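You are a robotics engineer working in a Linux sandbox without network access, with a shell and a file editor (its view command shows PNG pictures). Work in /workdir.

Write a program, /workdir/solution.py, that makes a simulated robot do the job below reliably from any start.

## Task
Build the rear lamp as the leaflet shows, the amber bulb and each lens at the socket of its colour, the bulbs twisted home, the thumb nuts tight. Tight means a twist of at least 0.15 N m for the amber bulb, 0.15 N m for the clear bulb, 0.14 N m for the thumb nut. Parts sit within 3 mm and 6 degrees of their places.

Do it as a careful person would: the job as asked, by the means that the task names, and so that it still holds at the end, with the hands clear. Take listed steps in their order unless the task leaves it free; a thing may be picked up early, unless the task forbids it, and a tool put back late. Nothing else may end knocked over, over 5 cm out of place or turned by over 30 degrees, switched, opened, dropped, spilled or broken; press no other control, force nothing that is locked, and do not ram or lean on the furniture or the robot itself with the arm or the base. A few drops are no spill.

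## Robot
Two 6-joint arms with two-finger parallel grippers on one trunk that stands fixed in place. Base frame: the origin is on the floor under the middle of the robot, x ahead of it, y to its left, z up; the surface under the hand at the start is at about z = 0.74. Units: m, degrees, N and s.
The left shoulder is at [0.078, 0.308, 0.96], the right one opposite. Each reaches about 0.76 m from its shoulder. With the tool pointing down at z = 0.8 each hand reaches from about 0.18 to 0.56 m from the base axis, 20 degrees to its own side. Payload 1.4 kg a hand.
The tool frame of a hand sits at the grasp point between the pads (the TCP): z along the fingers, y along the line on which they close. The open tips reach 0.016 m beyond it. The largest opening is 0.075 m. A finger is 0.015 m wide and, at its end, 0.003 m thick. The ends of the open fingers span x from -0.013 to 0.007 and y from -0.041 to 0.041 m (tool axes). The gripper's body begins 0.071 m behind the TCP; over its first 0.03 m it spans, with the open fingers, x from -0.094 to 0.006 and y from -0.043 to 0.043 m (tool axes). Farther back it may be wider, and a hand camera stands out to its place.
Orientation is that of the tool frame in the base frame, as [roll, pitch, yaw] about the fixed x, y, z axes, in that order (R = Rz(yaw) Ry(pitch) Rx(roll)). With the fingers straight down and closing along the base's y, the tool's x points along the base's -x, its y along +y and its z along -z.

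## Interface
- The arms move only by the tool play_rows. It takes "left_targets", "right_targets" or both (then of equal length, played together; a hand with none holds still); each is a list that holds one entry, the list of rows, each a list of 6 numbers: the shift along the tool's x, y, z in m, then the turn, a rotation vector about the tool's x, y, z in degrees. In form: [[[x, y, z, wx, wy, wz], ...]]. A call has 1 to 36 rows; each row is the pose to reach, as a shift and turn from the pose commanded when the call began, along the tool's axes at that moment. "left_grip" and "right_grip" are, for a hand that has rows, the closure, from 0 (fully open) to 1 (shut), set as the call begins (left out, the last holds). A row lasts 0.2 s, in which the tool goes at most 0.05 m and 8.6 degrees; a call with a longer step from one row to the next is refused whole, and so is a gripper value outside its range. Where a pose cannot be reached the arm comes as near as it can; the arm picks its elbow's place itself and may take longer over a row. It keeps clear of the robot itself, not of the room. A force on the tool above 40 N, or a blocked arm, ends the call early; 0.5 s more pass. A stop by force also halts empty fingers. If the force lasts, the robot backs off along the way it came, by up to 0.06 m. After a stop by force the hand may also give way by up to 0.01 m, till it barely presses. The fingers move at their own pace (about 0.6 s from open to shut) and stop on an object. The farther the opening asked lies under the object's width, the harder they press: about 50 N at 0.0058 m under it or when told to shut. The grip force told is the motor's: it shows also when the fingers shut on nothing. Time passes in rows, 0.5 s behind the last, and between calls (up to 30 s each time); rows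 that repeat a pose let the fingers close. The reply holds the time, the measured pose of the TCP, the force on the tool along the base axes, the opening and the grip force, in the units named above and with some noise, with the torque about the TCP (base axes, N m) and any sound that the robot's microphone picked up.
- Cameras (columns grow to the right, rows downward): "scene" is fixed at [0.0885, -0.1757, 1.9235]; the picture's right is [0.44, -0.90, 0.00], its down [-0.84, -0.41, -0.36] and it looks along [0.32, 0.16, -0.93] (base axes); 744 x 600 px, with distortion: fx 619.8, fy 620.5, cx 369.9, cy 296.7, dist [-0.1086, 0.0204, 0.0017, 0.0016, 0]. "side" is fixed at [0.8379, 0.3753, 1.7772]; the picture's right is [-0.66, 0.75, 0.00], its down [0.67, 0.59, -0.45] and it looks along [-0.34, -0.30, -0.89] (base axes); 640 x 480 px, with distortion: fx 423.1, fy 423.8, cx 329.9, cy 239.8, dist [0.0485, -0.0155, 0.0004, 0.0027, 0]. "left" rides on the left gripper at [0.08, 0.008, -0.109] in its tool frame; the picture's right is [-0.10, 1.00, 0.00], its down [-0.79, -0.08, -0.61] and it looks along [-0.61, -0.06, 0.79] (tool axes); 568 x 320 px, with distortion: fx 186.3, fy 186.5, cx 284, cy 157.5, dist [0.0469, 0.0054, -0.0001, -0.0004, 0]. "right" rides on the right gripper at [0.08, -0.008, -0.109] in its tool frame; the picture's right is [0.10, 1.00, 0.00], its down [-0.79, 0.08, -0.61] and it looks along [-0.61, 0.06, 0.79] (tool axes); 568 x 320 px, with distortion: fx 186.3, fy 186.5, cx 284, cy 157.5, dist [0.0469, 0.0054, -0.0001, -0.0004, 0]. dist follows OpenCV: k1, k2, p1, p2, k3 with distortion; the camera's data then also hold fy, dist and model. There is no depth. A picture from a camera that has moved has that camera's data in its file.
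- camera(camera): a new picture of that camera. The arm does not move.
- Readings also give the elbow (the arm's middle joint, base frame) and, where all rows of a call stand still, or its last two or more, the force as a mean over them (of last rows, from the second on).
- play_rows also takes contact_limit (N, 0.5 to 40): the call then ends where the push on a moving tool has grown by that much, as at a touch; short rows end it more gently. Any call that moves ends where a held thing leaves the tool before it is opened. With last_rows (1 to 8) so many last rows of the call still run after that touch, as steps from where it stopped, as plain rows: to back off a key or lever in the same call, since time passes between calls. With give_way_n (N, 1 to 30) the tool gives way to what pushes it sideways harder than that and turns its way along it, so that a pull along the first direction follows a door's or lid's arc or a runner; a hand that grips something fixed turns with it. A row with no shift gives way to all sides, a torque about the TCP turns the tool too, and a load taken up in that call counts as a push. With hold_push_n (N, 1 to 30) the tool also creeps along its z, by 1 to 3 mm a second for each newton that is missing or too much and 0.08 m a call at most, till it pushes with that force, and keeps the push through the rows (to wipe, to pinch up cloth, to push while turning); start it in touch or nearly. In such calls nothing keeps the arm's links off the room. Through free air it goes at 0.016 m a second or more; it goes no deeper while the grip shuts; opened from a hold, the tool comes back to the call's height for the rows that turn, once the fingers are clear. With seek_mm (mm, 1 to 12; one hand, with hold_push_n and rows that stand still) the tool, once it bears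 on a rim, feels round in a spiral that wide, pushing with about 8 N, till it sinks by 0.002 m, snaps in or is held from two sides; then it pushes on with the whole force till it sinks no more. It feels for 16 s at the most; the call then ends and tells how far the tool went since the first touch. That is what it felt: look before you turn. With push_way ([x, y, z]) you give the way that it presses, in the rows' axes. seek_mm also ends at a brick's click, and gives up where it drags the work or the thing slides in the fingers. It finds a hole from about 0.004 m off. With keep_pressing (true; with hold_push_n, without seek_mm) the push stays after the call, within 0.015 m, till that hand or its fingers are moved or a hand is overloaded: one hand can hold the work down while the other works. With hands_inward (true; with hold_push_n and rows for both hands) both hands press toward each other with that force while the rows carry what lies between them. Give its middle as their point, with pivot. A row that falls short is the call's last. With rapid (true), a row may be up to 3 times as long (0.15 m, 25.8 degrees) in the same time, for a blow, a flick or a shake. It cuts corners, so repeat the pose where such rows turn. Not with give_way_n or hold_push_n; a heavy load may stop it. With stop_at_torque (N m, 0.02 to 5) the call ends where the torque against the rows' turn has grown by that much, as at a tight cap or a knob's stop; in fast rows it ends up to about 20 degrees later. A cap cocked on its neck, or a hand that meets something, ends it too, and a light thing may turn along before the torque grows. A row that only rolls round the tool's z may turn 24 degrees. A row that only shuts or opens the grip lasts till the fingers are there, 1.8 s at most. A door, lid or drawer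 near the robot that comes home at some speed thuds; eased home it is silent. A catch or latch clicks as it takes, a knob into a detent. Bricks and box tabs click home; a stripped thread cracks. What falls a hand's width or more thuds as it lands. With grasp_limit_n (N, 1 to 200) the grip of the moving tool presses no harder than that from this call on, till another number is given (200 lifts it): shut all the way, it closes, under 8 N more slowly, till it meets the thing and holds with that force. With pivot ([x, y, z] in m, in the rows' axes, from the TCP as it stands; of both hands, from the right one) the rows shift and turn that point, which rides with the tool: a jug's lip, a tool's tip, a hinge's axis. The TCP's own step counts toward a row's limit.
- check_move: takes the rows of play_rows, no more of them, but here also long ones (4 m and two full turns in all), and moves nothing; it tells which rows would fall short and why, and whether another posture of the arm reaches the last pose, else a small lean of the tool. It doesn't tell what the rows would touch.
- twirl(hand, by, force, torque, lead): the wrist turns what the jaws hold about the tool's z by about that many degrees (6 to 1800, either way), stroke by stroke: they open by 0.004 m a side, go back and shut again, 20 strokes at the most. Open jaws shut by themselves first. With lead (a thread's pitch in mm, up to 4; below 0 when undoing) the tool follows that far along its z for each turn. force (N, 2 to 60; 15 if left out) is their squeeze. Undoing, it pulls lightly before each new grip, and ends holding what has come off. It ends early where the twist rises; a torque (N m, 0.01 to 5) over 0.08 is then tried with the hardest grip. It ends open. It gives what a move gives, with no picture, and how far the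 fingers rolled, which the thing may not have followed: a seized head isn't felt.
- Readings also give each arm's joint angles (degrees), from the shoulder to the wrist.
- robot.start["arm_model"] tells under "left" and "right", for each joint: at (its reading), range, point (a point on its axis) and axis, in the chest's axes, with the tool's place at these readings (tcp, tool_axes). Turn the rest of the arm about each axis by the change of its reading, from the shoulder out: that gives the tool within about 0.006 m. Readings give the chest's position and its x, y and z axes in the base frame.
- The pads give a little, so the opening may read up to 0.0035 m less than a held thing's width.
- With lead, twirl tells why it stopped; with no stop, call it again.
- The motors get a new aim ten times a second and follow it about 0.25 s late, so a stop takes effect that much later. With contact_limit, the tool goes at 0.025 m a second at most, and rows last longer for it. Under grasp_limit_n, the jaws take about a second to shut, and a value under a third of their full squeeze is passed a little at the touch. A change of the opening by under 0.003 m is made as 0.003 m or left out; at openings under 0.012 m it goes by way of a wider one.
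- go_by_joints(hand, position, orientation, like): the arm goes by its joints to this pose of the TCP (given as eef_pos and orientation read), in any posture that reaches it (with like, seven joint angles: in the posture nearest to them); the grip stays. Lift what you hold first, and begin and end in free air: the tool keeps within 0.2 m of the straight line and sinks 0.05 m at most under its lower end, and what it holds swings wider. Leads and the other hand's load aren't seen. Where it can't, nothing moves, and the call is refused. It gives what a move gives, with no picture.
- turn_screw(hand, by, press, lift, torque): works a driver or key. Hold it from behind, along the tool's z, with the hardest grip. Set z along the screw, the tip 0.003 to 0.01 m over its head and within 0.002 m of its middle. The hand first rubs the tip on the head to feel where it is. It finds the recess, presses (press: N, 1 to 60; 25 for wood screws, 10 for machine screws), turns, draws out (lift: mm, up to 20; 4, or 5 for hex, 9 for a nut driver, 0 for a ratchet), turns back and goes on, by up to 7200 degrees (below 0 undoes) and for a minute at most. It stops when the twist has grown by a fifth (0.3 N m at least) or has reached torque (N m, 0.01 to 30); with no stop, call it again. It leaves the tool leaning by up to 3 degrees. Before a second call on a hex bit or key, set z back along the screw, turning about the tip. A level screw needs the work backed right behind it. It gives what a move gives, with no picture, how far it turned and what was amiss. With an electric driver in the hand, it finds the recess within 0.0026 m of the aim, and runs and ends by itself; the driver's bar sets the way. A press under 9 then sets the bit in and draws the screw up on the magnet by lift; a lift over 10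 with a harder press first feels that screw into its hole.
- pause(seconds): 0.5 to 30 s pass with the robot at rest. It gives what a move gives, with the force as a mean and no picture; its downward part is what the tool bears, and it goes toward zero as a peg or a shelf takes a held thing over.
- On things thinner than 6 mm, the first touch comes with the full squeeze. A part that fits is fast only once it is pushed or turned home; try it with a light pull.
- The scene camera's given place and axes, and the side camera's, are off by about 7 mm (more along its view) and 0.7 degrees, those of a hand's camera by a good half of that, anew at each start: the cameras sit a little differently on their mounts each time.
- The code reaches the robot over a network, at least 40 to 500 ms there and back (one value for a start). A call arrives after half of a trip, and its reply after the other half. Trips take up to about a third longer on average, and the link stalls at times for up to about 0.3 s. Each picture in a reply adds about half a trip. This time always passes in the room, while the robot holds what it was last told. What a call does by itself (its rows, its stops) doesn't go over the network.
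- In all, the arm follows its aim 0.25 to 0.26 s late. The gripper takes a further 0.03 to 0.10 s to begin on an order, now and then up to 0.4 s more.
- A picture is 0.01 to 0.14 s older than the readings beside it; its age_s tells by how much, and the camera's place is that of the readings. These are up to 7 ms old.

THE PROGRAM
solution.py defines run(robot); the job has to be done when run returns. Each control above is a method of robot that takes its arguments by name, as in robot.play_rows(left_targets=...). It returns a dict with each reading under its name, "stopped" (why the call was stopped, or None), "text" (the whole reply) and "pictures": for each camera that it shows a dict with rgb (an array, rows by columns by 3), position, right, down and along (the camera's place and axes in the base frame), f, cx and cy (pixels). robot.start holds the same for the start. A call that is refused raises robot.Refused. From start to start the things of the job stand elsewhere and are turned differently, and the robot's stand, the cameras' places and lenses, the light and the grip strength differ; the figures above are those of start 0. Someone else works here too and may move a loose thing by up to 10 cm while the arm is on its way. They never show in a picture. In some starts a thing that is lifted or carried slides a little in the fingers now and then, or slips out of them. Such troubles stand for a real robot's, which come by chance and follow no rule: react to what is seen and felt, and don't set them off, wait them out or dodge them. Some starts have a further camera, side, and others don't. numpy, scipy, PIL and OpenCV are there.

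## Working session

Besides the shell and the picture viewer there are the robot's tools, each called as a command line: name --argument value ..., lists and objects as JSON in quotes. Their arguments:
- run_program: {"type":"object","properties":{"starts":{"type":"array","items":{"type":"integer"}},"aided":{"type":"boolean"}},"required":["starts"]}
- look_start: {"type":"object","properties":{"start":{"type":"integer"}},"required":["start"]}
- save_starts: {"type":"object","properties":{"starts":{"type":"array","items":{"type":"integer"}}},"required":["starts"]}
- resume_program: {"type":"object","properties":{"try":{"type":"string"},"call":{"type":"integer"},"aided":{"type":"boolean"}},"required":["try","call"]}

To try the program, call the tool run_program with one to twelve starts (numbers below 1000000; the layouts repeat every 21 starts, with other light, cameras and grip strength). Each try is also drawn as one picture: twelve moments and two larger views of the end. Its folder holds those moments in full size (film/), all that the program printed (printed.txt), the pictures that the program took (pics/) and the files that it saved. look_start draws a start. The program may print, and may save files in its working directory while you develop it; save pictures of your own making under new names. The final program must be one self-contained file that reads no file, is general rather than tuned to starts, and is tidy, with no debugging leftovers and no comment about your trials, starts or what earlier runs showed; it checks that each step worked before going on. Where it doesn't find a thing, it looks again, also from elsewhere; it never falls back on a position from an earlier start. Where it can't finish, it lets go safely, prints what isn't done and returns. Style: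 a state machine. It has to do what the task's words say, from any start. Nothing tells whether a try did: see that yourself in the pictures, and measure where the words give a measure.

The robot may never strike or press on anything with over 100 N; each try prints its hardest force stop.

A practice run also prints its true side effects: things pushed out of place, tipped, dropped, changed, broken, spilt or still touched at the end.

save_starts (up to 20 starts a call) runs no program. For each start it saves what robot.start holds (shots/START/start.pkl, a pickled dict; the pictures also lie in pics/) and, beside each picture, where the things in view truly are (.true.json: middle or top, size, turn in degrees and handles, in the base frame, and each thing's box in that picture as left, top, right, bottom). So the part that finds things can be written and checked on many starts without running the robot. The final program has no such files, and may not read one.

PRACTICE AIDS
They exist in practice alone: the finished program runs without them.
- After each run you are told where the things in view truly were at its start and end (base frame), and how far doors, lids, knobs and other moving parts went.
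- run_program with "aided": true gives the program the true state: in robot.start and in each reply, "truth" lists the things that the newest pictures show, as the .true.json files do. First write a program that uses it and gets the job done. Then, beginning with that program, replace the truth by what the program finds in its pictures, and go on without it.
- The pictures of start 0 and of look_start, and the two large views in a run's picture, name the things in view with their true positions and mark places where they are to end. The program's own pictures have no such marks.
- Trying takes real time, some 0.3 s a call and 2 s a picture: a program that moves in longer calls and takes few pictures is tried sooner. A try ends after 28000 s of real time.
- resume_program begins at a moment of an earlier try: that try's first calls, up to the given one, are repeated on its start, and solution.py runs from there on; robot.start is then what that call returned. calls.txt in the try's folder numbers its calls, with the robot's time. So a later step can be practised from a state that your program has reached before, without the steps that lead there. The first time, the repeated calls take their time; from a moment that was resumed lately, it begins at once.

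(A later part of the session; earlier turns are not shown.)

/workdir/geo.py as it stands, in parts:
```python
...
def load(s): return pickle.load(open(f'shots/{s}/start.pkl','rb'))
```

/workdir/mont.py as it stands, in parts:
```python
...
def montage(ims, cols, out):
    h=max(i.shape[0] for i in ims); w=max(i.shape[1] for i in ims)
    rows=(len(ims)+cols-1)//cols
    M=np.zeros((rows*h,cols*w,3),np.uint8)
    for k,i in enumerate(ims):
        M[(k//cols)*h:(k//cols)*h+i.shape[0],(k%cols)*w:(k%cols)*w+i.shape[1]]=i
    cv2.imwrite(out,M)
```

View /workdir/v/m1.png

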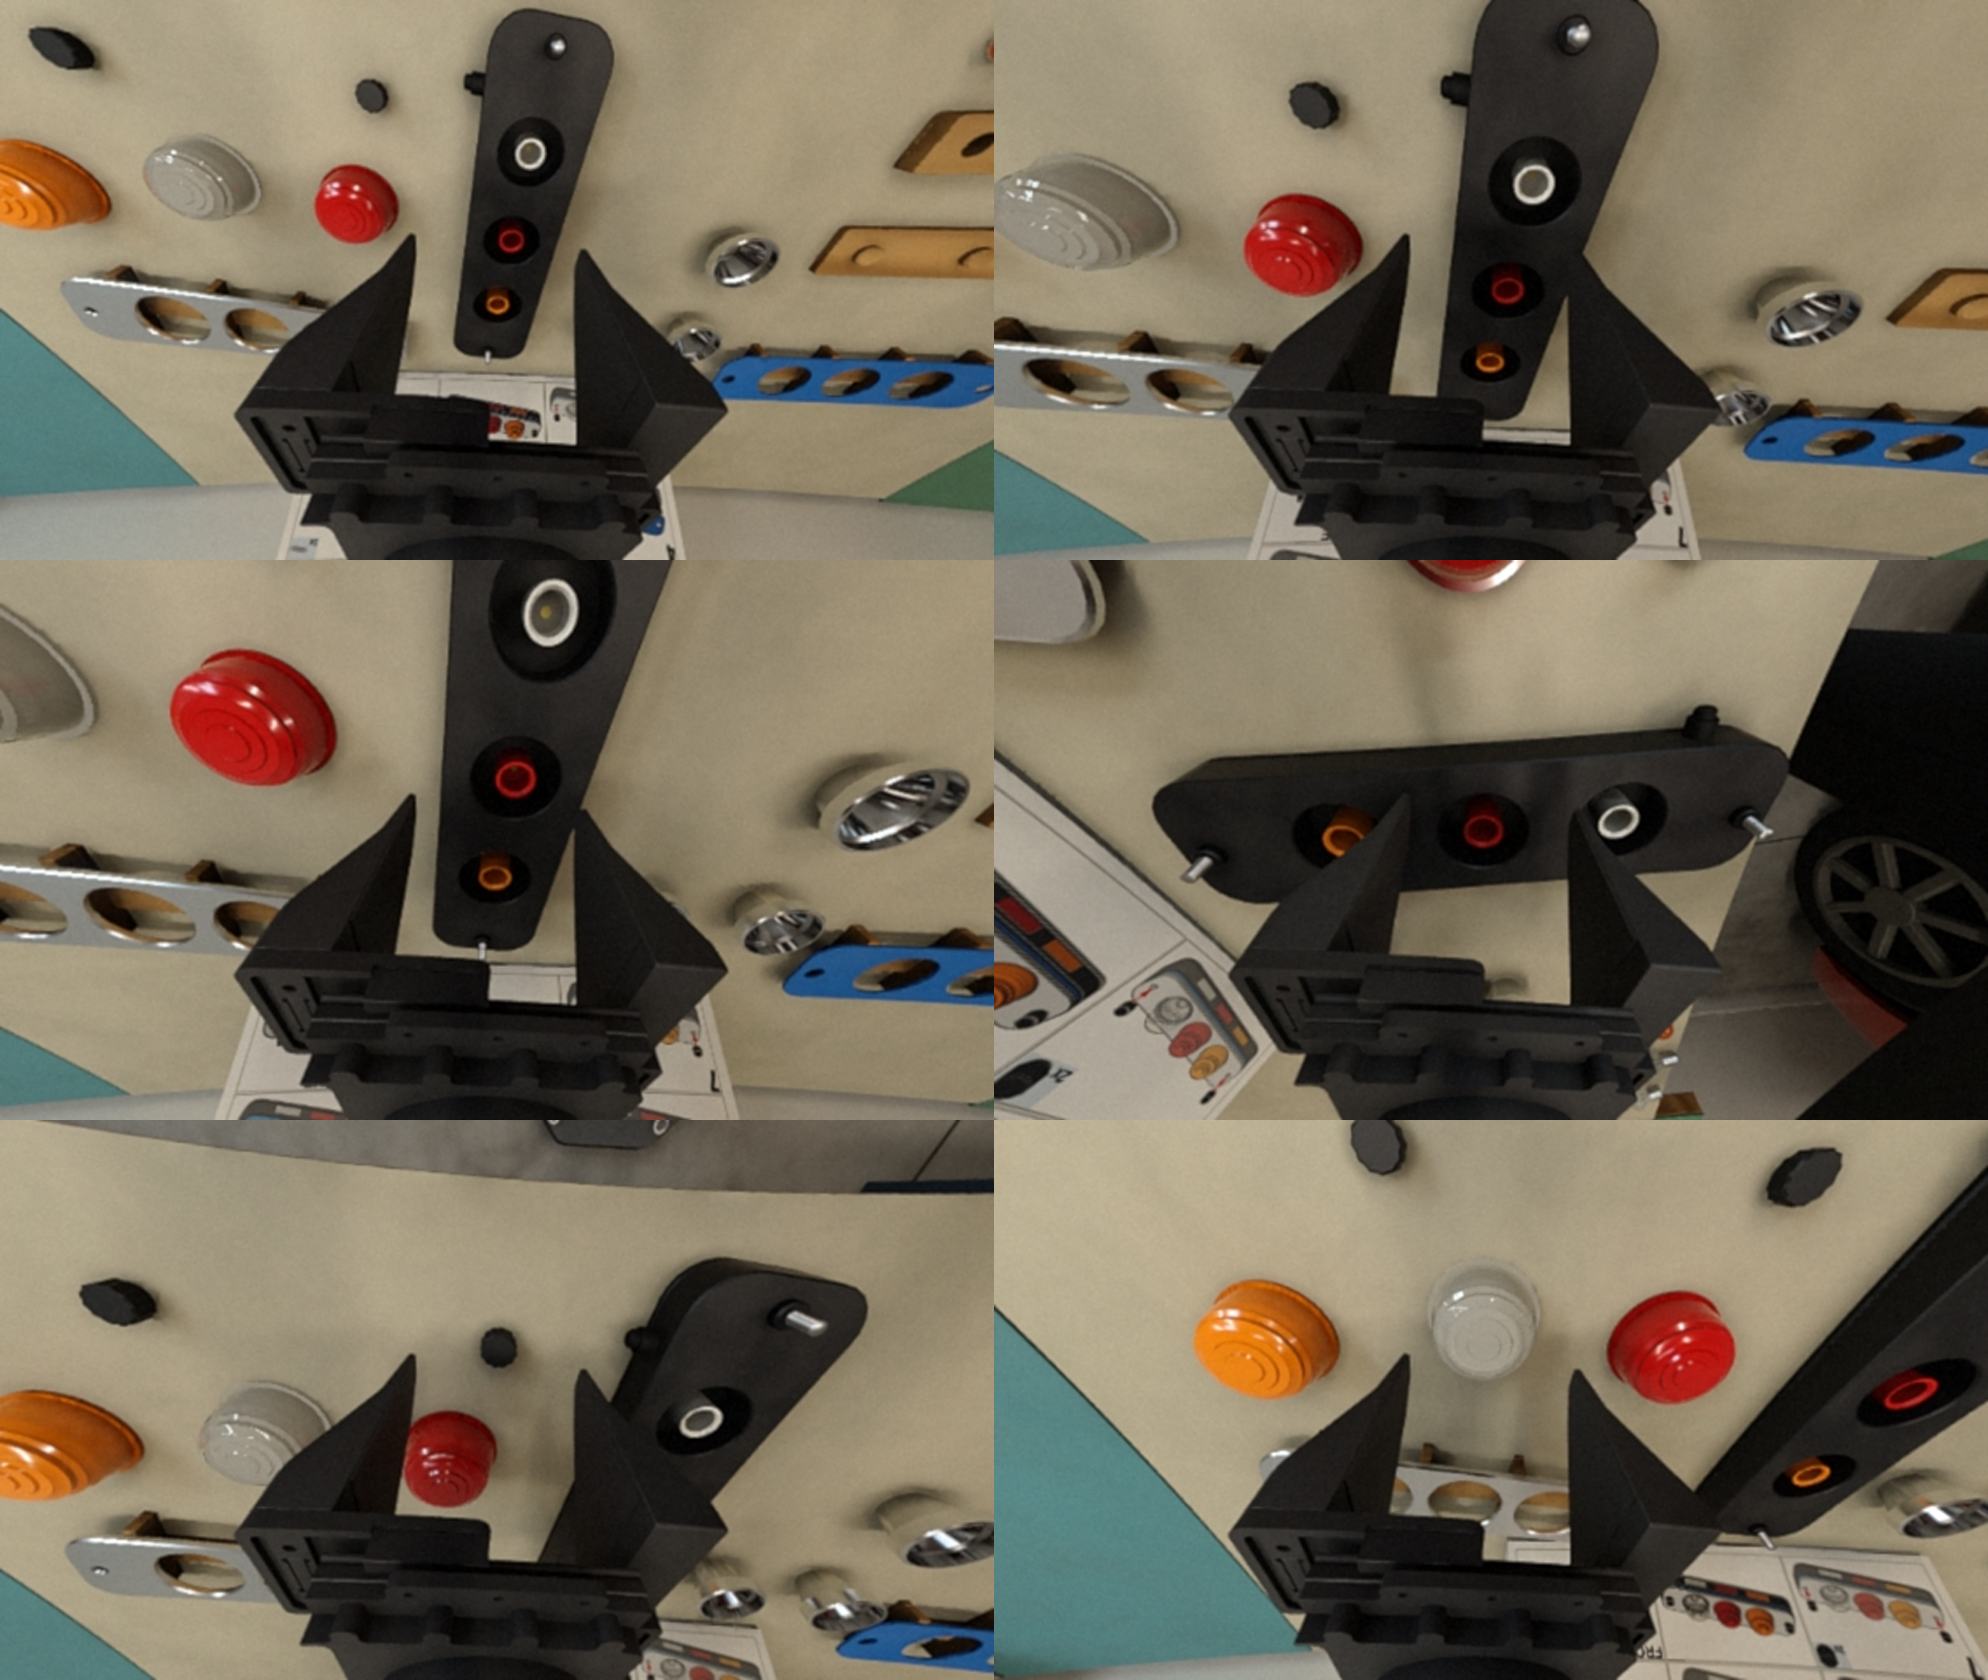

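View /workdir/v/m2.png

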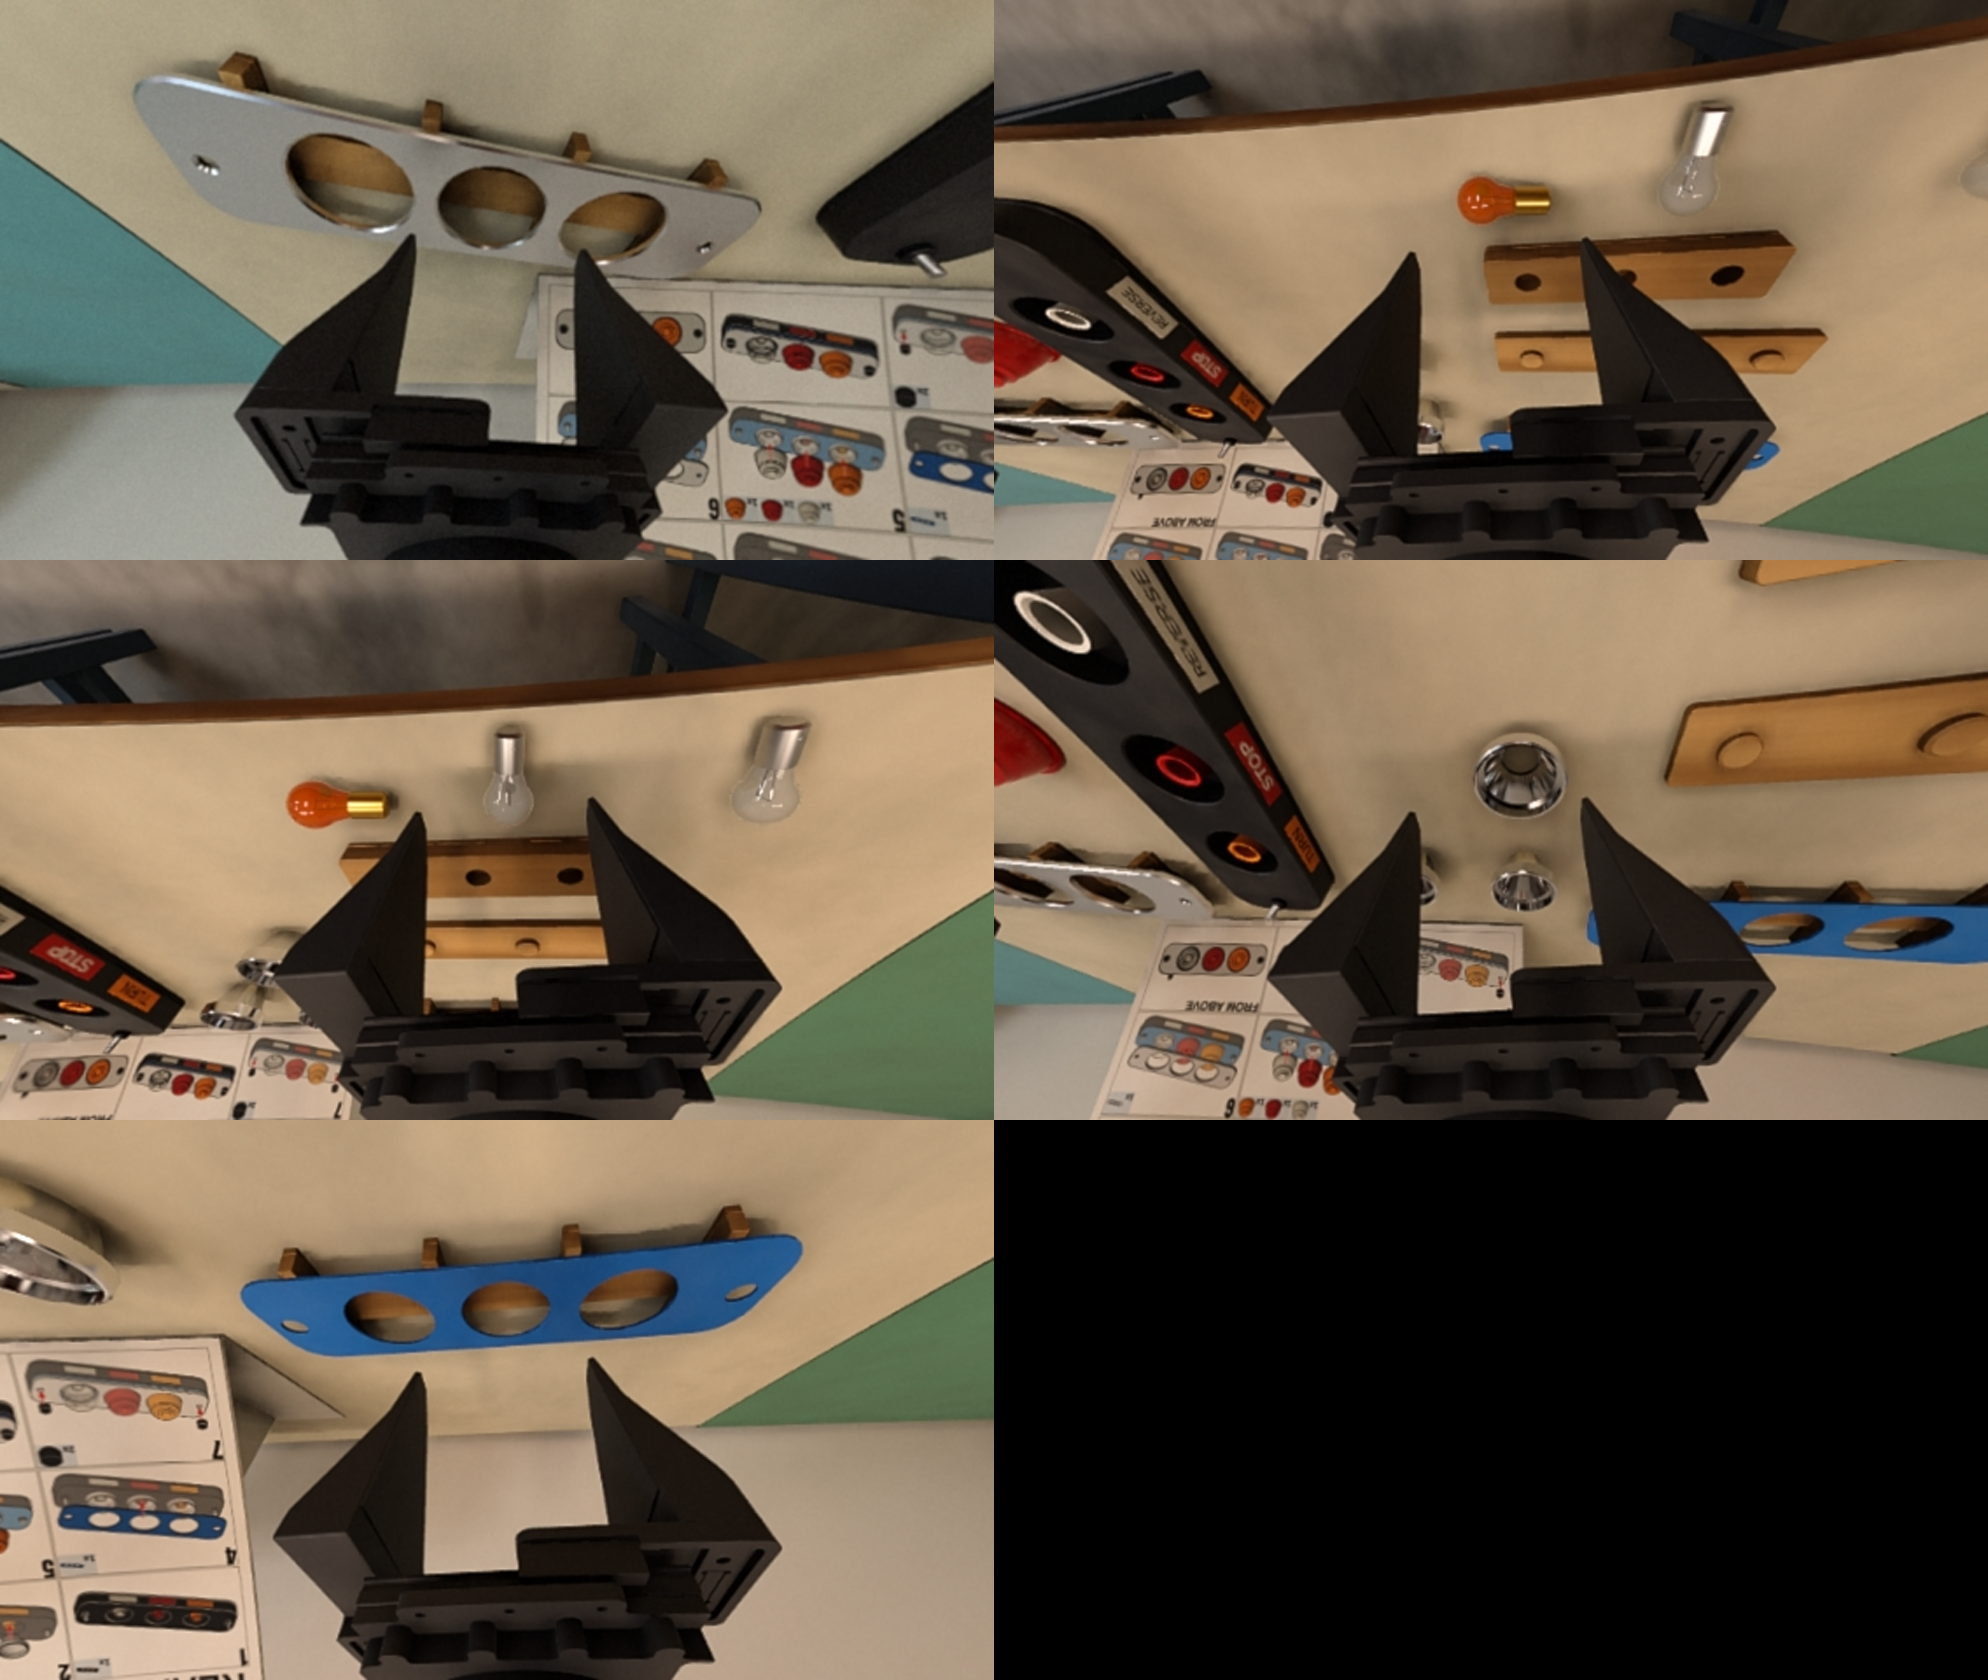

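```bash
cd /workdir; cat > k0.py <<'E'
import pickle,numpy as np
out=[]
for s in range(40):
    d=pickle.load(open(f'shots/{s}/start.pkl','rb'))
    for h in('left','right'):
        m=d['arm_model'][h]; P=np.array(m['point']);A=np.array(m['axis']);q=m['at']
        T=np.array(m['tcp']);R=np.array(m['tool_axes'])
        n=A[1]; r=np.array([n[1],-n[0],0])
        u=lambda p:np.array([(p-P[0])@r,p[2]])
        e=u(P[3])-u(P[1]); f=u(P[4])-u(P[3])
        # j5/j6 meeting point
        t=np.linalg.lstsq(np.c_[A[5],-A[6]],P[6]-P[5],rcond=None)[0]; W=P[5]+t[0]*A[5]
        g=u(W)-u(P[4])
        ang=lambda v:np.degrees(np.arctan2(v[0],v[1]))%360
        out.append([*P[0][:1],abs(P[0][1]),*u(P[1]),np.hypot(*e),ang(e)-q[1],np.hypot(*f),ang(f)-q[1]-q[3],np.hypot(*g),ang(g)-q[1]-q[3]-q[4],(W-P[0])@n,*(R@(T-W)),*(R@A[6])*(1 if h=='right' else -1)])
o=np.array(out); o[:,5]=(o[:,5]+180)%360-180
np.set_printoptions(precision=5,suppress=True,linewidth=200)
print(o.mean(0));print(o.std(0))
from scipy.spatial.transform import Rotation as Ro
for h in('left','right'):
  o=[]
  for s in range(40):
    d=pickle.load(open(f'shots/{s}/start.pkl','rb'))
    R=Ro.from_euler('xyz',d[h+'_orientation'],degrees=True).as_matrix();p=d['pictures'][h]
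    o.append(np.r_[R.T@(p['position']-d[h+'_eef_pos']),R.T@p['right'],R.T@p['down'],R.T@p['along'],p['f'],p['fy'],p['cx'],p['cy'],p['dist'][:2],p['rgb'].shape[:2]])
  print(np.mean(o,0));print(np.std(o,0))
E
python3 k0.py
```

```text
[  0.06      0.3       0.02      0.        0.264     0.00082   0.25224 -13.76313   0.074     0.00086   0.        0.04399  -0.        0.1663    0.00001  -0.        1.00002]
[0.      0.      0.00003 0.      0.00003 0.0102  0.00004 0.00984 0.00004 0.0301  0.00003 0.00004 0.00004 0.00004 0.00004 0.00004 0.00005]
[  0.08032   0.00787  -0.11027  -0.09776   0.99522   0.00011  -0.78689  -0.07725  -0.61223  -0.60928  -0.05994   0.7907  186.3     186.5     284.      157.5       0.0469    0.0054  320.
 568.     ]
[0.00046 0.00045 0.00022 0.001   0.00011 0.00099 0.00067 0.00109 0.00089 0.00086 0.00092 0.00068 0.      0.      0.      0.      0.      0.      0.      0.     ]
[  0.08005  -0.00792  -0.10917   0.09729   0.99526   0.00025  -0.78705   0.07709  -0.61205  -0.60918   0.05935   0.79081 186.3     186.5     284.      157.5       0.0469    0.0054  320.
 568.     ]
[0.00037 0.00037 0.00019 0.00096 0.00011 0.00102 0.00069 0.00105 0.00086 0.00086 0.00089 0.00066 0.      0.      0.      0.      0.      0.      0.      0.     ]
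```

```bash
cd /workdir; cat > kin.py <<'E'
import numpy as np
from scipy.spatial.transform import Rotation as Ro
rad=np.radians; deg=np.degrees
def rot(v): return Ro.from_rotvec(v).as_matrix()
def rotvec(R): return Ro.from_matrix(R).as_rotvec()
def Rx(a): c,s=np.cos(a),np.sin(a); return np.array([[1,0,0],[0,c,-s],[0,s,c]])
def Ry(a): c,s=np.cos(a),np.sin(a); return np.array([[c,0,s],[0,1,0],[-s,0,c]])
def Rz(a): c,s=np.cos(a),np.sin(a); return np.array([[c,-s,0],[s,c,0],[0,0,1]])
def pose(R=np.eye(3),p=(0,0,0)):
    T=np.eye(4);T[:3,:3]=R;T[:3,3]=p;return T
def inv(T): return pose(T[:3,:3].T,-T[:3,:3].T@T[:3,3])
def ap(T,P): return np.asarray(P)@T[:3,:3].T+T[:3,3]
BASE={'left':np.array([0.06,0.3,0.96]),'right':np.array([0.06,-0.3,0.96])}
L0,L1,L2,L3,BEND=0.02,0.264,0.25224,0.074,rad(13.763)
TCP=np.array([0.044,0,0.1663])
LO=rad([-148,-88,2,-88,-88,-118]);HI=rad([148,118,175,88,88,118])
def fk(h,q,chain=False):
    R=Rz(q[0]); p1=BASE[h]+R[:,0]*L0
    p2=p1+(R@Ry(q[1]))[:,2]*L1
    p3=p2+(R@Ry(q[1]+q[2]-BEND))[:,2]*L2
    R4=R@Ry(q[1]+q[2]+q[3]); w=p3+R4[:,2]*L3
    R5=R4@Rx(q[4]); R6=R5@Rz(q[5])
    T=pose(R6,w+R6@TCP)
    if chain: return T,np.array([BASE[h],p1,p2,p3,w,w]),np.array([[0,0,1],R[:,1],R[:,1],R[:,1],R4[:,0],R5[:,2]])
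    return T
def ik(h,T):
    R=T[:3,:3]; w=T[:3,3]-R@TCP-BASE[h]
    a=np.arctan2(w[1],w[0]); M=Rz(-a)@R
    q5=np.arcsin(np.clip(-M[1,2],-1,1)); s=np.arctan2(M[0,2],M[2,2])%(2*np.pi)
    q6=np.arctan2(M[1,0],M[1,1])
    x=np.hypot(w[0],w[1])-L0-L3*np.sin(s); z=w[2]-L3*np.cos(s)
    c=(x*x+z*z-L1*L1-L2*L2)/(2*L1*L2)
    if abs(c)>1: return None
    e=np.arccos(c); q2=np.arctan2(x,z)-np.arctan2(L2*np.sin(e),L1+L2*np.cos(e))
    return np.array([a,q2,e+BEND,s-q2-e-BEND,q5,q6])
def tool(yaw,tilt=0,az=0):
    ax=np.array([np.sin(rad(az)),-np.cos(rad(az)),0])
    return rot(ax*rad(tilt))@Rz(rad(yaw))@np.diag([-1.,1,-1])
def read(r,h): return pose(Ro.from_euler('xyz',r[h+'_orientation'],degrees=True).as_matrix(),r[h+'_eef_pos'])
def joints(r,h):
    j=r[h+'_joint angles']; s=-1 if h=='left' else 1
    return rad([s*j[0],j[1],j[3],j[4],s*(j[5]-90),s*j[6]])
E
python3 -c "
from kin import *; import pickle
np.set_printoptions(precision=2,suppress=True,linewidth=200)
for r in pickle.load(open('runs/003_start0/log.pkl','rb')):
  if 'time_s' in r:
    print(*[deg(ik(h,read(r,h))-joints(r,h)) for h in('left','right')],deg(joints(r,'left')))
"
cat > solution.py <<'E'
import sys; sys.path.insert(0,'/workdir')
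from kin import *
import pickle,time
def run(robot):
    h='right'; log=[]
    T=pose(tool(20),[0.42,-0.12,0.86])
    r=robot.go_by_joints(hand=h,position=list(T[:3,3]),orientation=list(Ro.from_matrix(T[:3,:3]).as_euler('xyz',degrees=True)))
    print(r['text'])
    q0=ik(h,T); log.append((-1,q0,r))
    cur=T
    for j in range(6):
        st=0.3 if j<3 else 0.6
        for a in list(np.arange(1,9))+list(np.arange(7,-9,-1))+list(np.arange(-7,1)):
            q=q0.copy();q[j]+=rad(a*st); N=fk(h,q); D=inv(cur)@N; cur=N
            r=robot.play_rows(right_targets=[[[*D[:3,3],*deg(rotvec(D[:3,:3]))]]])
            log.append((j,q,r))
    pickle.dump(log,open('log.pkl','wb'))
    for i in range(3):
        t=time.time(); robot.camera(camera='right'); print(time.time()-t)
    t=time.time(); robot.camera(camera='scene'); print(time.time()-t)
E
```

```text
[ 0.01  0.06 -0.03  0.02 -0.1   0.01] [ 0.   -0.03  0.02 -0.    0.1   0.  ] [ 24.1   6.8 100.3  73.5  -0.4  23.3]
[ 0.01  0.06 -0.03  0.02 -0.1   0.01] [-0.02  0.03 -0.06  0.04  0.05 -0.02] [ 24.1   6.8 100.3  73.5  -0.4  23.3]
[ 0.    0.08 -0.05  0.02 -0.1  -0.  ] [ 0.03  0.    0.1  -0.1   0.    0.02] [ 24.1   6.8 100.3  73.5  -0.4  23.3]
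[ 0.01  0.06 -0.03  0.02 -0.1   0.01] [-0.04  0.05 -0.04 -0.   -0.05 -0.03] [ 24.1   6.8 100.3  73.5  -0.4  23.3]
[ 0.    0.08 -0.05  0.02 -0.1  -0.  ] [ 0.02  0.    0.04 -0.04 -0.    0.02] [ 24.1   6.8 100.3  73.5  -0.4  23.3]
[ 0.    0.08 -0.05  0.02 -0.1  -0.  ] [-0.    0.01 -0.05  0.01  0.03 -0.  ] [ 24.1   6.8 100.3  73.5  -0.4  23.3]
[ 0.    0.08 -0.05  0.02 -0.1  -0.  ] [ 0.    0.06 -0.08  0.13 -0.01 -0.03] [ 24.1   6.8 100.3  73.5  -0.4  23.3]
[-0.03 -0.    0.06 -0.02  0.02 -0.03] [-0.04  0.12 -0.15  0.16 -0.02  0.04] [-15.4  24.1 117.6  38.7   0.3 -14.1]
[-0.01 -0.04 -0.03  0.06  0.03 -0.01] [-0.04  0.01 -0.07 -0.01 -0.03  0.04] [  0.1  23.5 124.2  33.7  -0.   -1.2]
[ 0.03 -0.03  0.1  -0.01  0.07  0.06] [ 0.04  0.03 -0.04  0.03 -0.04  0.02] [-24.1  54.8  58.7  63.2   0.4 -23.1]
[ 0.01  0.06 -0.03 -0.   -0.07  0.03] [ 0.03  0.12 -0.2   0.11 -0.04  0.  ] [-0.2 58.1 54.  43.8 -1.2 -1.3]
```

run_program --starts '[0]'

```text
start 0: the program ran to its end; ended at 162 s after 197 calls; force stops 0; side effects: none; picture: runs/004_start0/film.png
truly, at the start (base frame, m): lamp housing middle [0.462, -0.117, 0.764], turned 173.0 degrees; reflector bowl middle [0.479, 0.098, 0.756], turned -64.0 degrees; amber lens middle [0.442, -0.479, 0.759], turned 168.0 degrees; reflector bowl middle [0.584, 0.096, 0.756], turned 13.0 degrees; red lens middle [0.444, -0.245, 0.759], turned 2.0 degrees; reflector bowl middle [0.579, -0.001, 0.756], turned -159.0 degrees; clear lens middle [0.427, -0.356, 0.759], turned -78.0 degrees; blue seal middle [0.65, 0.306, 0.758], turned -89.0 degrees; chrome bezel middle [0.584, -0.371, 0.76], turned -100.0 degrees; amber bulb middle [0.326, 0.207, 0.751], turned 19.0 degrees; clear bulb middle [0.314, 0.299, 0.751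], turned 114.0 degrees; clear bulb middle [0.319, 0.421, 0.751], turned 124.0 degrees; thumb nut middle [0.36, -0.216, 0.747], turned -160.0 degrees; thumb nut middle [0.349, -0.401, 0.747], turned 122.0 degrees; bulb block middle [0.383, 0.276, 0.748], turned -90.0 degrees; reflector block middle [0.478, 0.306, 0.747], turned -90.0 degrees
truly, at the end (base frame, m): lamp housing middle [0.462, -0.117, 0.764], turned 173.0 degrees; reflector bowl middle [0.479, 0.098, 0.756], turned -64.0 degrees; amber lens middle [0.442, -0.479, 0.759], turned 168.0 degrees; reflector bowl middle [0.584, 0.096, 0.756], turned 13.0 degrees; red lens middle [0.444, -0.245, 0.759], turned 2.0 degrees; reflector bowl middle [0.579, -0.001, 0.756], turned -159.0 degrees; clear lens middle [0.427, -0.356, 0.759], turned -78.0 degrees; blue seal middle [0.65, 0.306, 0.758], turned -89.0 degrees; chrome bezel middle [0.584, -0.371, 0.76], turned -100.0 degrees; amber bulb middle [0.326, 0.207, 0.751], turned 19.0 degrees; clear bulb middle [0.314, 0.299, 0.751], turned 114.0 degrees; clear bulb middle [0.319, 0.421, 0.751], turned 124.0 degrees; thumb nut middle [0.36, -0.216, 0.747], turned -160.0 degrees; thumb nut middle [0.349, -0.401, 0.747], turned 122.0 degrees; bulb block middle [0.383, 0.276, 0.748], turned -90.0 degrees; bezel rest middle [0.584, -0.371, 0.748], turned -100.0 degrees
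time_s: 1.2
left_eef_pos: [0.2898, 0.4236, 0.9676]
left_orientation: [179.8, -0.8, -179.2]
left_contact_force: [0.1, 0.2, -0.6]
left_moment: [-0.05, -0.03, 0.02]
left_grip_width: 0.0749
left_gripper_force: 0.0
left_joint angles: [-24.1, 6.8, 0.0, 100.3, 73.5, 90.4, -23.3]
left_elbow: [0.1069, 0.321, 1.2221]
right_eef_pos: [0.4113, -0.1214, 0.8578]
right_orientation: [179.8, -1.4, -161.2]
right_contact_force: [-4.6, -2.5, -0.4]
right_moment: [0.01, 0.04, -0.03]
right_grip_width: 0.0749
right_gripper_force: 0.1
right_joint angles: [26.0, 42.4, 0.0, 74.7, 64.3, 89.6, 7.2]
right_elbow: [0.2379, -0.213, 1.1549]
chest position: [0.0, -0.0003, 0.96]
chest axes: [[1.0, 0.0001, 0.0], [-0.0001, 1.0, 0.0], [0.0, 0.0, 1.0]]
0.3315720558166504
0.2893404960632324
0.2954905033111572
0.5386142730712891
```

```bash
cd /workdir; python3 -c "
from kin import *; import pickle
np.set_printoptions(precision=2,suppress=True,linewidth=250)
L=pickle.load(open('runs/004_start0/log.pkl','rb'))
print(deg(ik('right',read(L[0][2],'right'))-L[0][1]))
for j in range(6):
  print(j,np.array([deg(joints(r,'right')-q)[j] for jj,q,r in L if jj==j]))
  print('  all end',[deg(joints(r,'right')-q) for jj,q,r in L if jj==j][-1])
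"; python3 -c "import matplotlib; print('mpl')"; python3 -c "import torch"; which gcc g++ cc
```

```text
[ 0.07 -0.51  1.65  0.22 -0.37  1.27]
0 [-0.02 -0.22 -0.32 -0.22 -0.32 -0.32 -0.52 -0.22 -0.02  0.18  0.38  0.18  0.38  0.48  0.48  0.28  0.38  0.48  0.38  0.48  0.38  0.48  0.28  0.48  0.18 -0.02 -0.12 -0.22 -0.42 -0.32 -0.52 -0.22]
  all end [-0.22 -0.38  0.26  0.03 -0.2   0.18]
1 [-0.68 -0.98 -1.18 -1.48 -1.38 -1.38 -1.58 -1.38 -1.08 -0.78 -0.58 -0.28  0.02  0.32  0.62  0.92  1.12  1.42  1.72  2.02  1.82  2.02  1.92  2.22  1.92  1.52  1.22  0.92  0.62  0.32  0.02 -0.18]
  all end [-0.12 -0.18 -0.14  0.03 -0.3   0.18]
2 [-0.14 -0.34 -0.24 -0.54 -0.24 -0.44 -0.74 -0.74 -0.44 -0.14  0.16  0.46  0.26  0.36  0.26  0.36  0.36  0.66  0.76  0.46  0.56 -0.04  0.16  0.56  0.16 -0.14 -0.34 -0.24 -0.54 -0.74 -0.34 -0.44]
  all end [-0.12 -0.18 -0.44  0.13 -0.2   0.08]
3 [-0.17 -0.67 -0.67 -0.77 -0.57 -0.27 -0.27 -0.77  0.03  0.53  0.53  0.83  0.93  0.93  1.13  1.03  0.73  0.73  0.83  0.93  1.23  1.03  1.23  0.93  0.13 -0.37 -0.47 -0.27 -0.07  0.13  0.13 -0.17]
  all end [-0.12 -0.08 -0.04 -0.17 -0.2   0.08]
4 [-0.7 -0.9 -0.7 -0.7 -0.8 -0.9 -0.7 -0.8 -0.2  0.3  0.5  0.6  0.7  0.7  0.7  0.7  0.8  0.8  0.7  0.8  0.8  0.9  0.6  0.7  0.2 -0.3 -0.5 -0.6 -0.7 -0.7 -0.8 -0.8]
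  all end [-0.12 -0.08 -0.44  0.73 -0.8   0.08]
5 [-0.42 -0.72 -0.62 -0.82 -0.82 -0.62 -0.72 -0.72 -0.02  0.48  0.78  0.98  0.58  0.68  0.68  0.88  0.78  0.68  0.68  0.68  0.68  0.58  0.88  0.48 -0.22 -0.82 -0.82 -1.02 -0.52 -0.72 -0.62 -0.82]
  all end [-0.12 -0.08 -0.54  0.63 -0.3  -0.82]Traceback (most recent call last):
  File "<string>", line 1, in <module>
    import matplotlib; print('mpl')
    ^^^^^^^^^^^^^^^^^
ModuleNotFoundError: No module named 'matplotlib'
Traceback (most recent call last):
  File "<string>", line 1, in <module>
    import torch
ModuleNotFoundError: No module named 'torch'
which: no gcc in (/usr/local/sbin:/usr/local/bin:/usr/sbin:/usr/bin:/sbin:/bin)
which: no g++ in (/usr/local/sbin:/usr/local/bin:/usr/sbin:/usr/bin:/sbin:/bin)
which: no cc in (/usr/local/sbin:/usr/local/bin:/usr/sbin:/usr/bin:/sbin:/bin)
```

```bash
cd /workdir; cat > solution.py <<'E'
import sys; sys.path.insert(0,'/workdir')
from kin import *
import pickle,time
def run(robot):
    log=[]; rng=np.random.default_rng(1)
    cmd={h:read(robot.start,h) for h in BASE}
    def goq(h,q):
        q0=ik(h,cmd[h]); n=1
        while True:
            P=[fk(h,q0+(q-q0)*i/n) for i in range(n+1)]
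            if all(np.linalg.norm((inv(a)@b)[:3,3])<0.04 and np.linalg.norm(rotvec((inv(a)@b)[:3,:3]))<rad(8) for a,b in zip(P,P[1:])): break
            n+=1
        P=P[1:]
        while P:
            c=P[:36];P=P[36:]
            r=robot.play_rows(**{h+'_targets':[[[*D[:3,3],*deg(rotvec(D[:3,:3]))] for D in [inv(cmd[h])@x for x in c]]]})
            cmd[h]=c[-1]
        return r
    def sync(h,T):
        r=robot.go_by_joints(hand=h,position=list(T[:3,3]),orientation=list(Ro.from_matrix(T[:3,:3]).as_euler('xyz',degrees=True))); cmd[h]=T
    park={'left':pose(tool(0),[0.25,0.5,0.96]),'right':pose(tool(0),[0.25,-0.5,0.96])}
    for h in BASE: sync(h,park[h])
    log.append(('scene',None,robot.camera(camera='scene'),None))
    for h in('right','left'):
        n=0
        while n<60:
            s=1 if h=='left' else -1
            p=[rng.uniform(0.35,0.62),rng.uniform(-0.45,0.0) if h=='right' else rng.uniform(-0.1,0.35),rng.uniform(0.83,0.92)]
            T=pose(tool(rng.uniform(-100,100),rng.uniform(0,40)*(rng.random()<0.7),rng.uniform(-90,90)),p)
            q=ik(h,T)
            if q is None or (q<LO+0.05).any() or (q>HI-0.05).any() or q[2]<rad(28): continue
            if ap(T,[[0.08,0,-0.11],[-0.094,0.04,-0.07],[-0.094,-0.04,-0.07]])[:,2].min()<0.86: continue
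            if ap(T,[[0.08,0,-0.11],[-0.094,0.04,-0.07],[-0.094,-0.04,-0.07]])[:,0].max()>0.64: continue
            q0=ik(h,cmd[h])
            if min(fk(h,q0+(q-q0)*t)[2,3] for t in np.linspace(0,1,10))<0.825: continue
            r=goq(h,q); n+=1
            r=robot.pause(seconds=0.5)
            log.append((h,q,robot.camera(camera=h),r))
        goq(h,ik(h,park[h]))
    pickle.dump((robot.start,log),open('log.pkl','wb'))
E
```

```text
(no output)
```

run_program --starts '[0,21,42]'

```text
start 0: the program ran to its end; ended at 513 s after 365 calls; force stops 0; side effects: none; picture: runs/005_start0/film.png
truly, at the start (base frame, m): lamp housing middle [0.462, -0.117, 0.764], turned 173.0 degrees; reflector bowl middle [0.479, 0.098, 0.756], turned -64.0 degrees; amber lens middle [0.442, -0.479, 0.759], turned 168.0 degrees; reflector bowl middle [0.584, 0.096, 0.756], turned 13.0 degrees; red lens middle [0.444, -0.245, 0.759], turned 2.0 degrees; reflector bowl middle [0.579, -0.001, 0.756], turned -159.0 degrees; clear lens middle [0.427, -0.356, 0.759], turned -78.0 degrees; blue seal middle [0.65, 0.306, 0.758], turned -89.0 degrees; chrome bezel middle [0.584, -0.371, 0.76], turned -100.0 degrees; amber bulb middle [0.326, 0.207, 0.751], turned 19.0 degrees; clear bulb middle [0.314, 0.299, 0.751], turned 114.0 degrees; clear bulb middle [0.319, 0.421, 0.751], turned 124.0 degrees; thumb nut middle [0.36, -0.216, 0.747], turned -160.0 degrees; thumb nut middle [0.349, -0.401, 0.747], turned 122.0 degrees; bulb block middle [0.383, 0.276, 0.748], turned -90.0 degrees; reflector block middle [0.478, 0.306, 0.747], turned -90.0 degrees
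truly, at the end (base frame, m): lamp housing middle [0.462, -0.117, 0.764], turned 173.0 degrees; reflector bowl middle [0.479, 0.098, 0.756], turned -64.0 degrees; amber lens middle [0.442, -0.479, 0.759], turned 168.0 degrees; reflector bowl middle [0.584, 0.096, 0.756], turned 13.0 degrees; red lens middle [0.444, -0.245, 0.759], turned 2.0 degrees; reflector bowl middle [0.579, -0.001, 0.756], turned -159.0 degrees; clear lens middle [0.427, -0.356, 0.759], turned -78.0 degrees; blue seal middle [0.65, 0.306, 0.758], turned -89.0 degrees; chrome bezel middle [0.584, -0.371, 0.76], turned -100.0 degrees; amber bulb middle [0.326, 0.207, 0.751], turned 19.0 degrees; clear bulb middle [0.314, 0.299, 0.751], turned 114.0 degrees; clear bulb middle [0.319, 0.421, 0.751], turned 124.0 degrees; thumb nut middle [0.36, -0.216, 0.747], turned -160.0 degrees; thumb nut middle [0.349, -0.401, 0.747], turned 122.0 degrees; bulb block middle [0.383, 0.276, 0.748], turned -90.0 degrees; reflector block middle [0.478, 0.306, 0.747], turned -90.0 degrees

start 21: the program ran to its end; ended at 489 s after 365 calls; force stops 0; side effects: none; picture: runs/005_start21/film.png
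truly, at the start (base frame, m): lamp housing middle [0.462, -0.117, 0.764], turned 173.0 degrees; reflector bowl middle [0.479, 0.098, 0.756], turned -64.0 degrees; amber lens middle [0.442, -0.479, 0.759], turned 168.0 degrees; reflector bowl middle [0.584, 0.096, 0.756], turned 13.0 degrees; red lens middle [0.444, -0.245, 0.759], turned 2.0 degrees; reflector bowl middle [0.579, -0.001, 0.756], turned -159.0 degrees; clear lens middle [0.427, -0.356, 0.759], turned -78.0 degrees; blue seal middle [0.65, 0.306, 0.758], turned -89.0 degrees; chrome bezel middle [0.584, -0.371, 0.76], turned -100.0 degrees; amber bulb middle [0.326, 0.207, 0.751], turned 19.0 degrees; clear bulb middle [0.314, 0.299, 0.751], turned 114.0 degrees; clear bulb middle [0.319, 0.421, 0.751], turned 124.0 degrees; thumb nut middle [0.36, -0.216, 0.747], turned -160.0 degrees; thumb nut middle [0.349, -0.401, 0.747], turned 122.0 degrees; bulb block middle [0.383, 0.276, 0.748], turned -90.0 degrees; bezel rest middle [0.584, -0.371, 0.748], turned -100.0 degrees
truly, at the end (base frame, m): lamp housing middle [0.462, -0.117, 0.764], turned 173.0 degrees; reflector bowl middle [0.479, 0.098, 0.756], turned -64.0 degrees; amber lens middle [0.442, -0.479, 0.759], turned 168.0 degrees; reflector bowl middle [0.584, 0.096, 0.756], turned 13.0 degrees; red lens middle [0.444, -0.245, 0.759], turned 2.0 degrees; reflector bowl middle [0.579, -0.001, 0.756], turned -159.0 degrees; clear lens middle [0.427, -0.356, 0.759], turned -78.0 degrees; blue seal middle [0.65, 0.306, 0.758], turned -89.0 degrees; chrome bezel middle [0.584, -0.371, 0.76], turned -100.0 degrees; amber bulb middle [0.326, 0.207, 0.751], turned 19.0 degrees; clear bulb middle [0.314, 0.299, 0.751], turned 114.0 degrees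; clear bulb middle [0.319, 0.421, 0.751], turned 124.0 degrees; thumb nut middle [0.36, -0.216, 0.747], turned -160.0 degrees; thumb nut middle [0.349, -0.401, 0.747], turned 122.0 degrees; bulb block middle [0.383, 0.276, 0.748], turned -90.0 degrees; reflector block middle [0.478, 0.306, 0.747], turned -90.0 degrees

start 42: the program ran to its end; ended at 554 s after 365 calls; force stops 0; side effects: none; picture: runs/005_start42/film.png
truly, at the start (base frame, m): lamp housing middle [0.462, -0.117, 0.764], turned 173.0 degrees; reflector bowl middle [0.479, 0.098, 0.756], turned -64.0 degrees; amber lens middle [0.442, -0.479, 0.759], turned 168.0 degrees; reflector bowl middle [0.584, 0.096, 0.756], turned 13.0 degrees; red lens middle [0.444, -0.245, 0.759], turned 2.0 degrees; reflector bowl middle [0.579, -0.001, 0.756], turned -159.0 degrees; clear lens middle [0.427, -0.356, 0.759], turned -78.0 degrees; blue seal middle [0.65, 0.306, 0.758], turned -89.0 degrees; chrome bezel middle [0.584, -0.371, 0.76], turned -100.0 degrees; amber bulb middle [0.326, 0.207, 0.751], turned 19.0 degrees; clear bulb middle [0.314, 0.299, 0.751], turned 114.0 degrees; clear bulb middle [0.319, 0.421, 0.751], turned 124.0 degrees; thumb nut middle [0.36, -0.216, 0.747], turned -160.0 degrees; thumb nut middle [0.349, -0.401, 0.747], turned 122.0 degrees; bulb block middle [0.383, 0.276, 0.748], turned -90.0 degrees; reflector block middle [0.478, 0.306, 0.747], turned -90.0 degrees
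truly, at the end (base frame, m): lamp housing middle [0.462, -0.117, 0.764], turned 173.0 degrees; reflector bowl middle [0.479, 0.098, 0.756], turned -64.0 degrees; amber lens middle [0.442, -0.479, 0.759], turned 168.0 degrees; reflector bowl middle [0.584, 0.096, 0.756], turned 13.0 degrees; red lens middle [0.444, -0.245, 0.759], turned 2.0 degrees; reflector bowl middle [0.579, -0.001, 0.756], turned -159.0 degrees; clear lens middle [0.427, -0.356, 0.759], turned -78.0 degrees; blue seal middle [0.65, 0.306, 0.758], turned -89.0 degrees; chrome bezel middle [0.584, -0.371, 0.76], turned -100.0 degrees; amber bulb middle [0.326, 0.207, 0.751], turned 19.0 degrees; clear bulb middle [0.314, 0.299, 0.751], turned 114.0 degrees; clear bulb middle [0.319, 0.421, 0.751], turned 124.0 degrees; thumb nut middle [0.36, -0.216, 0.747], turned -160.0 degrees; thumb nut middle [0.349, -0.401, 0.747], turned 122.0 degrees; bulb block middle [0.383, 0.276, 0.748], turned -90.0 degrees; reflector block middle [0.478, 0.306, 0.747], turned -90.0 degrees
```

```bash
ls /workdir/runs; df -h /workdir | tail -1
```

```text
003_start0
004_start0
005_start0
005_start21
005_start42
/dev/vda        252G  1.9G   80G   3% /
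```

```bash
cd /workdir; cat > vis.py <<'E'
import cv2
from kin import *
class Cam:
    def __init__(s,p):
        s.rgb=p['rgb']; s.f=np.array([p['f'],p.get('fy',p['f'])]); s.c=np.array([p['cx'],p['cy']]); s.k=np.array(p.get('dist',np.zeros(5)),float)
        U,_,V=np.linalg.svd(np.c_[p['right'],p['down'],p['along']])
        s.T0=pose(U@V,p['position']); s.T=s.T0.copy()
        s.lab=cv2.cvtColor(s.rgb.astype(np.float32)/255,cv2.COLOR_RGB2Lab)
        s.h,s.w=s.rgb.shape[:2]; s.mask=np.zeros((s.h,s.w),np.uint8)
    def pix(s,P):
        z=np.maximum(P[...,2],1e-3); x=np.clip(P[...,0]/z,-2.5,2.5); y=np.clip(P[...,1]/z,-2.5,2.5)
        k1,k2,p1,p2,k3=s.k; r2=x*x+y*y; f=1+k1*r2+k2*r2*r2+k3*r2**3
        return np.stack([x*f+2*p1*x*y+p2*(r2+2*x*x),y*f+p1*(r2+2*y*y)+2*p2*x*y],-1)*s.f+s.c
    def proj(s,P): return s.pix(ap(inv(s.T),P))
    def ray(s,uv):
        K=np.array([[s.f[0],0,s.c[0]],[0,s.f[1],s.c[1]],[0,0,1]])
        n=cv2.undistortPointsIter(np.array(uv,float).reshape(-1,1,2),K,s.k,None,None,(3,50,1e-7))[:,0]
        return np.c_[n,np.ones(len(n))]
    def on_plane(s,uv,z):
        d=s.ray(uv)@s.T[:3,:3].T; return s.T[:3,3]+d*((z-s.T[2,3])/d[:,2:3])
def ring(r,z,n=48,x=0):
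    a=np.arange(n)*2*np.pi/n; return np.c_[x+r*np.cos(a),r*np.sin(a),np.full(n,z)]
def rrect(L,W,r,z,step=0.005):
    P=[]
    for k,(sx,sy) in enumerate([(1,1),(-1,1),(-1,-1),(1,-1)]):
        a=(k+np.linspace(0,1,9))*np.pi/2
        P.append(np.c_[sx*(L/2-r)+r*np.cos(a),sy*(W/2-r)+r*np.sin(a)])
    Q=[]
    for k in range(4):
        a,b=P[k][-1],P[(k+1)%4][0]; n=50 if k%2==0 else 6
        Q+= [P[k],a+(b-a)*np.arange(1,n)[:,None]/n]
    Q=np.vstack(Q); return np.c_[Q,np.full(len(Q),z)]
def draw(cam,pts,k=3,box=None,col=(0,255,0),im=None):
    if im is None: im=cv2.resize(cam.rgb[...,::-1],None,fx=k,fy=k,interpolation=cv2.INTER_CUBIC)
    for u in np.reshape(pts,(-1,2)):
        if abs(u).max()<2000: cv2.circle(im,tuple(np.round((u+0.5)*k-0.5).astype(int)),1,col,-1)
    return im
E
cat > t1.py <<'E'
from vis import *; import pickle; from mont import *
st,L=pickle.load(open('runs/005_start0/log.pkl','rb'))
H=pose(Rz(rad(173)),[0.462,-0.117,0.74])
M=np.vstack([rrect(0.306,0.08,0.025,0.026)]+[ring(r,0.026,24,x) for x in(-.072,0,.072) for r in(0.01,0.023)])
B=np.vstack([rrect(0.306,0.08,0.025,0.0)]+[ring(0.03,0.0,24,x) for x in(-.072,0,.072)])
ims=[]
for i in(2,5,9,14,62,66):
    c=Cam(L[i][2]['pictures'][L[i][0]])
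    P=np.vstack([ap(H,M),ap(pose(Rz(rad(-100)),[0.584,-0.371,0.763]),B),ap(pose(Rz(rad(-89)),[0.65,0.306,0.759]),B)])
    ims.append(draw(c,c.proj(P),1.5))
montage(ims,2,'v/m1.png')
for h in('left','right'):
    A=np.array([l[2]['pictures'][h]['rgb'].mean(2) for l in L if l[0]==h]); cv2.imwrite(f'v/{h}_max.png',np.percentile(A,80,axis=0).astype(np.uint8))
E
python3 t1.py
```

```text
(no output)
```

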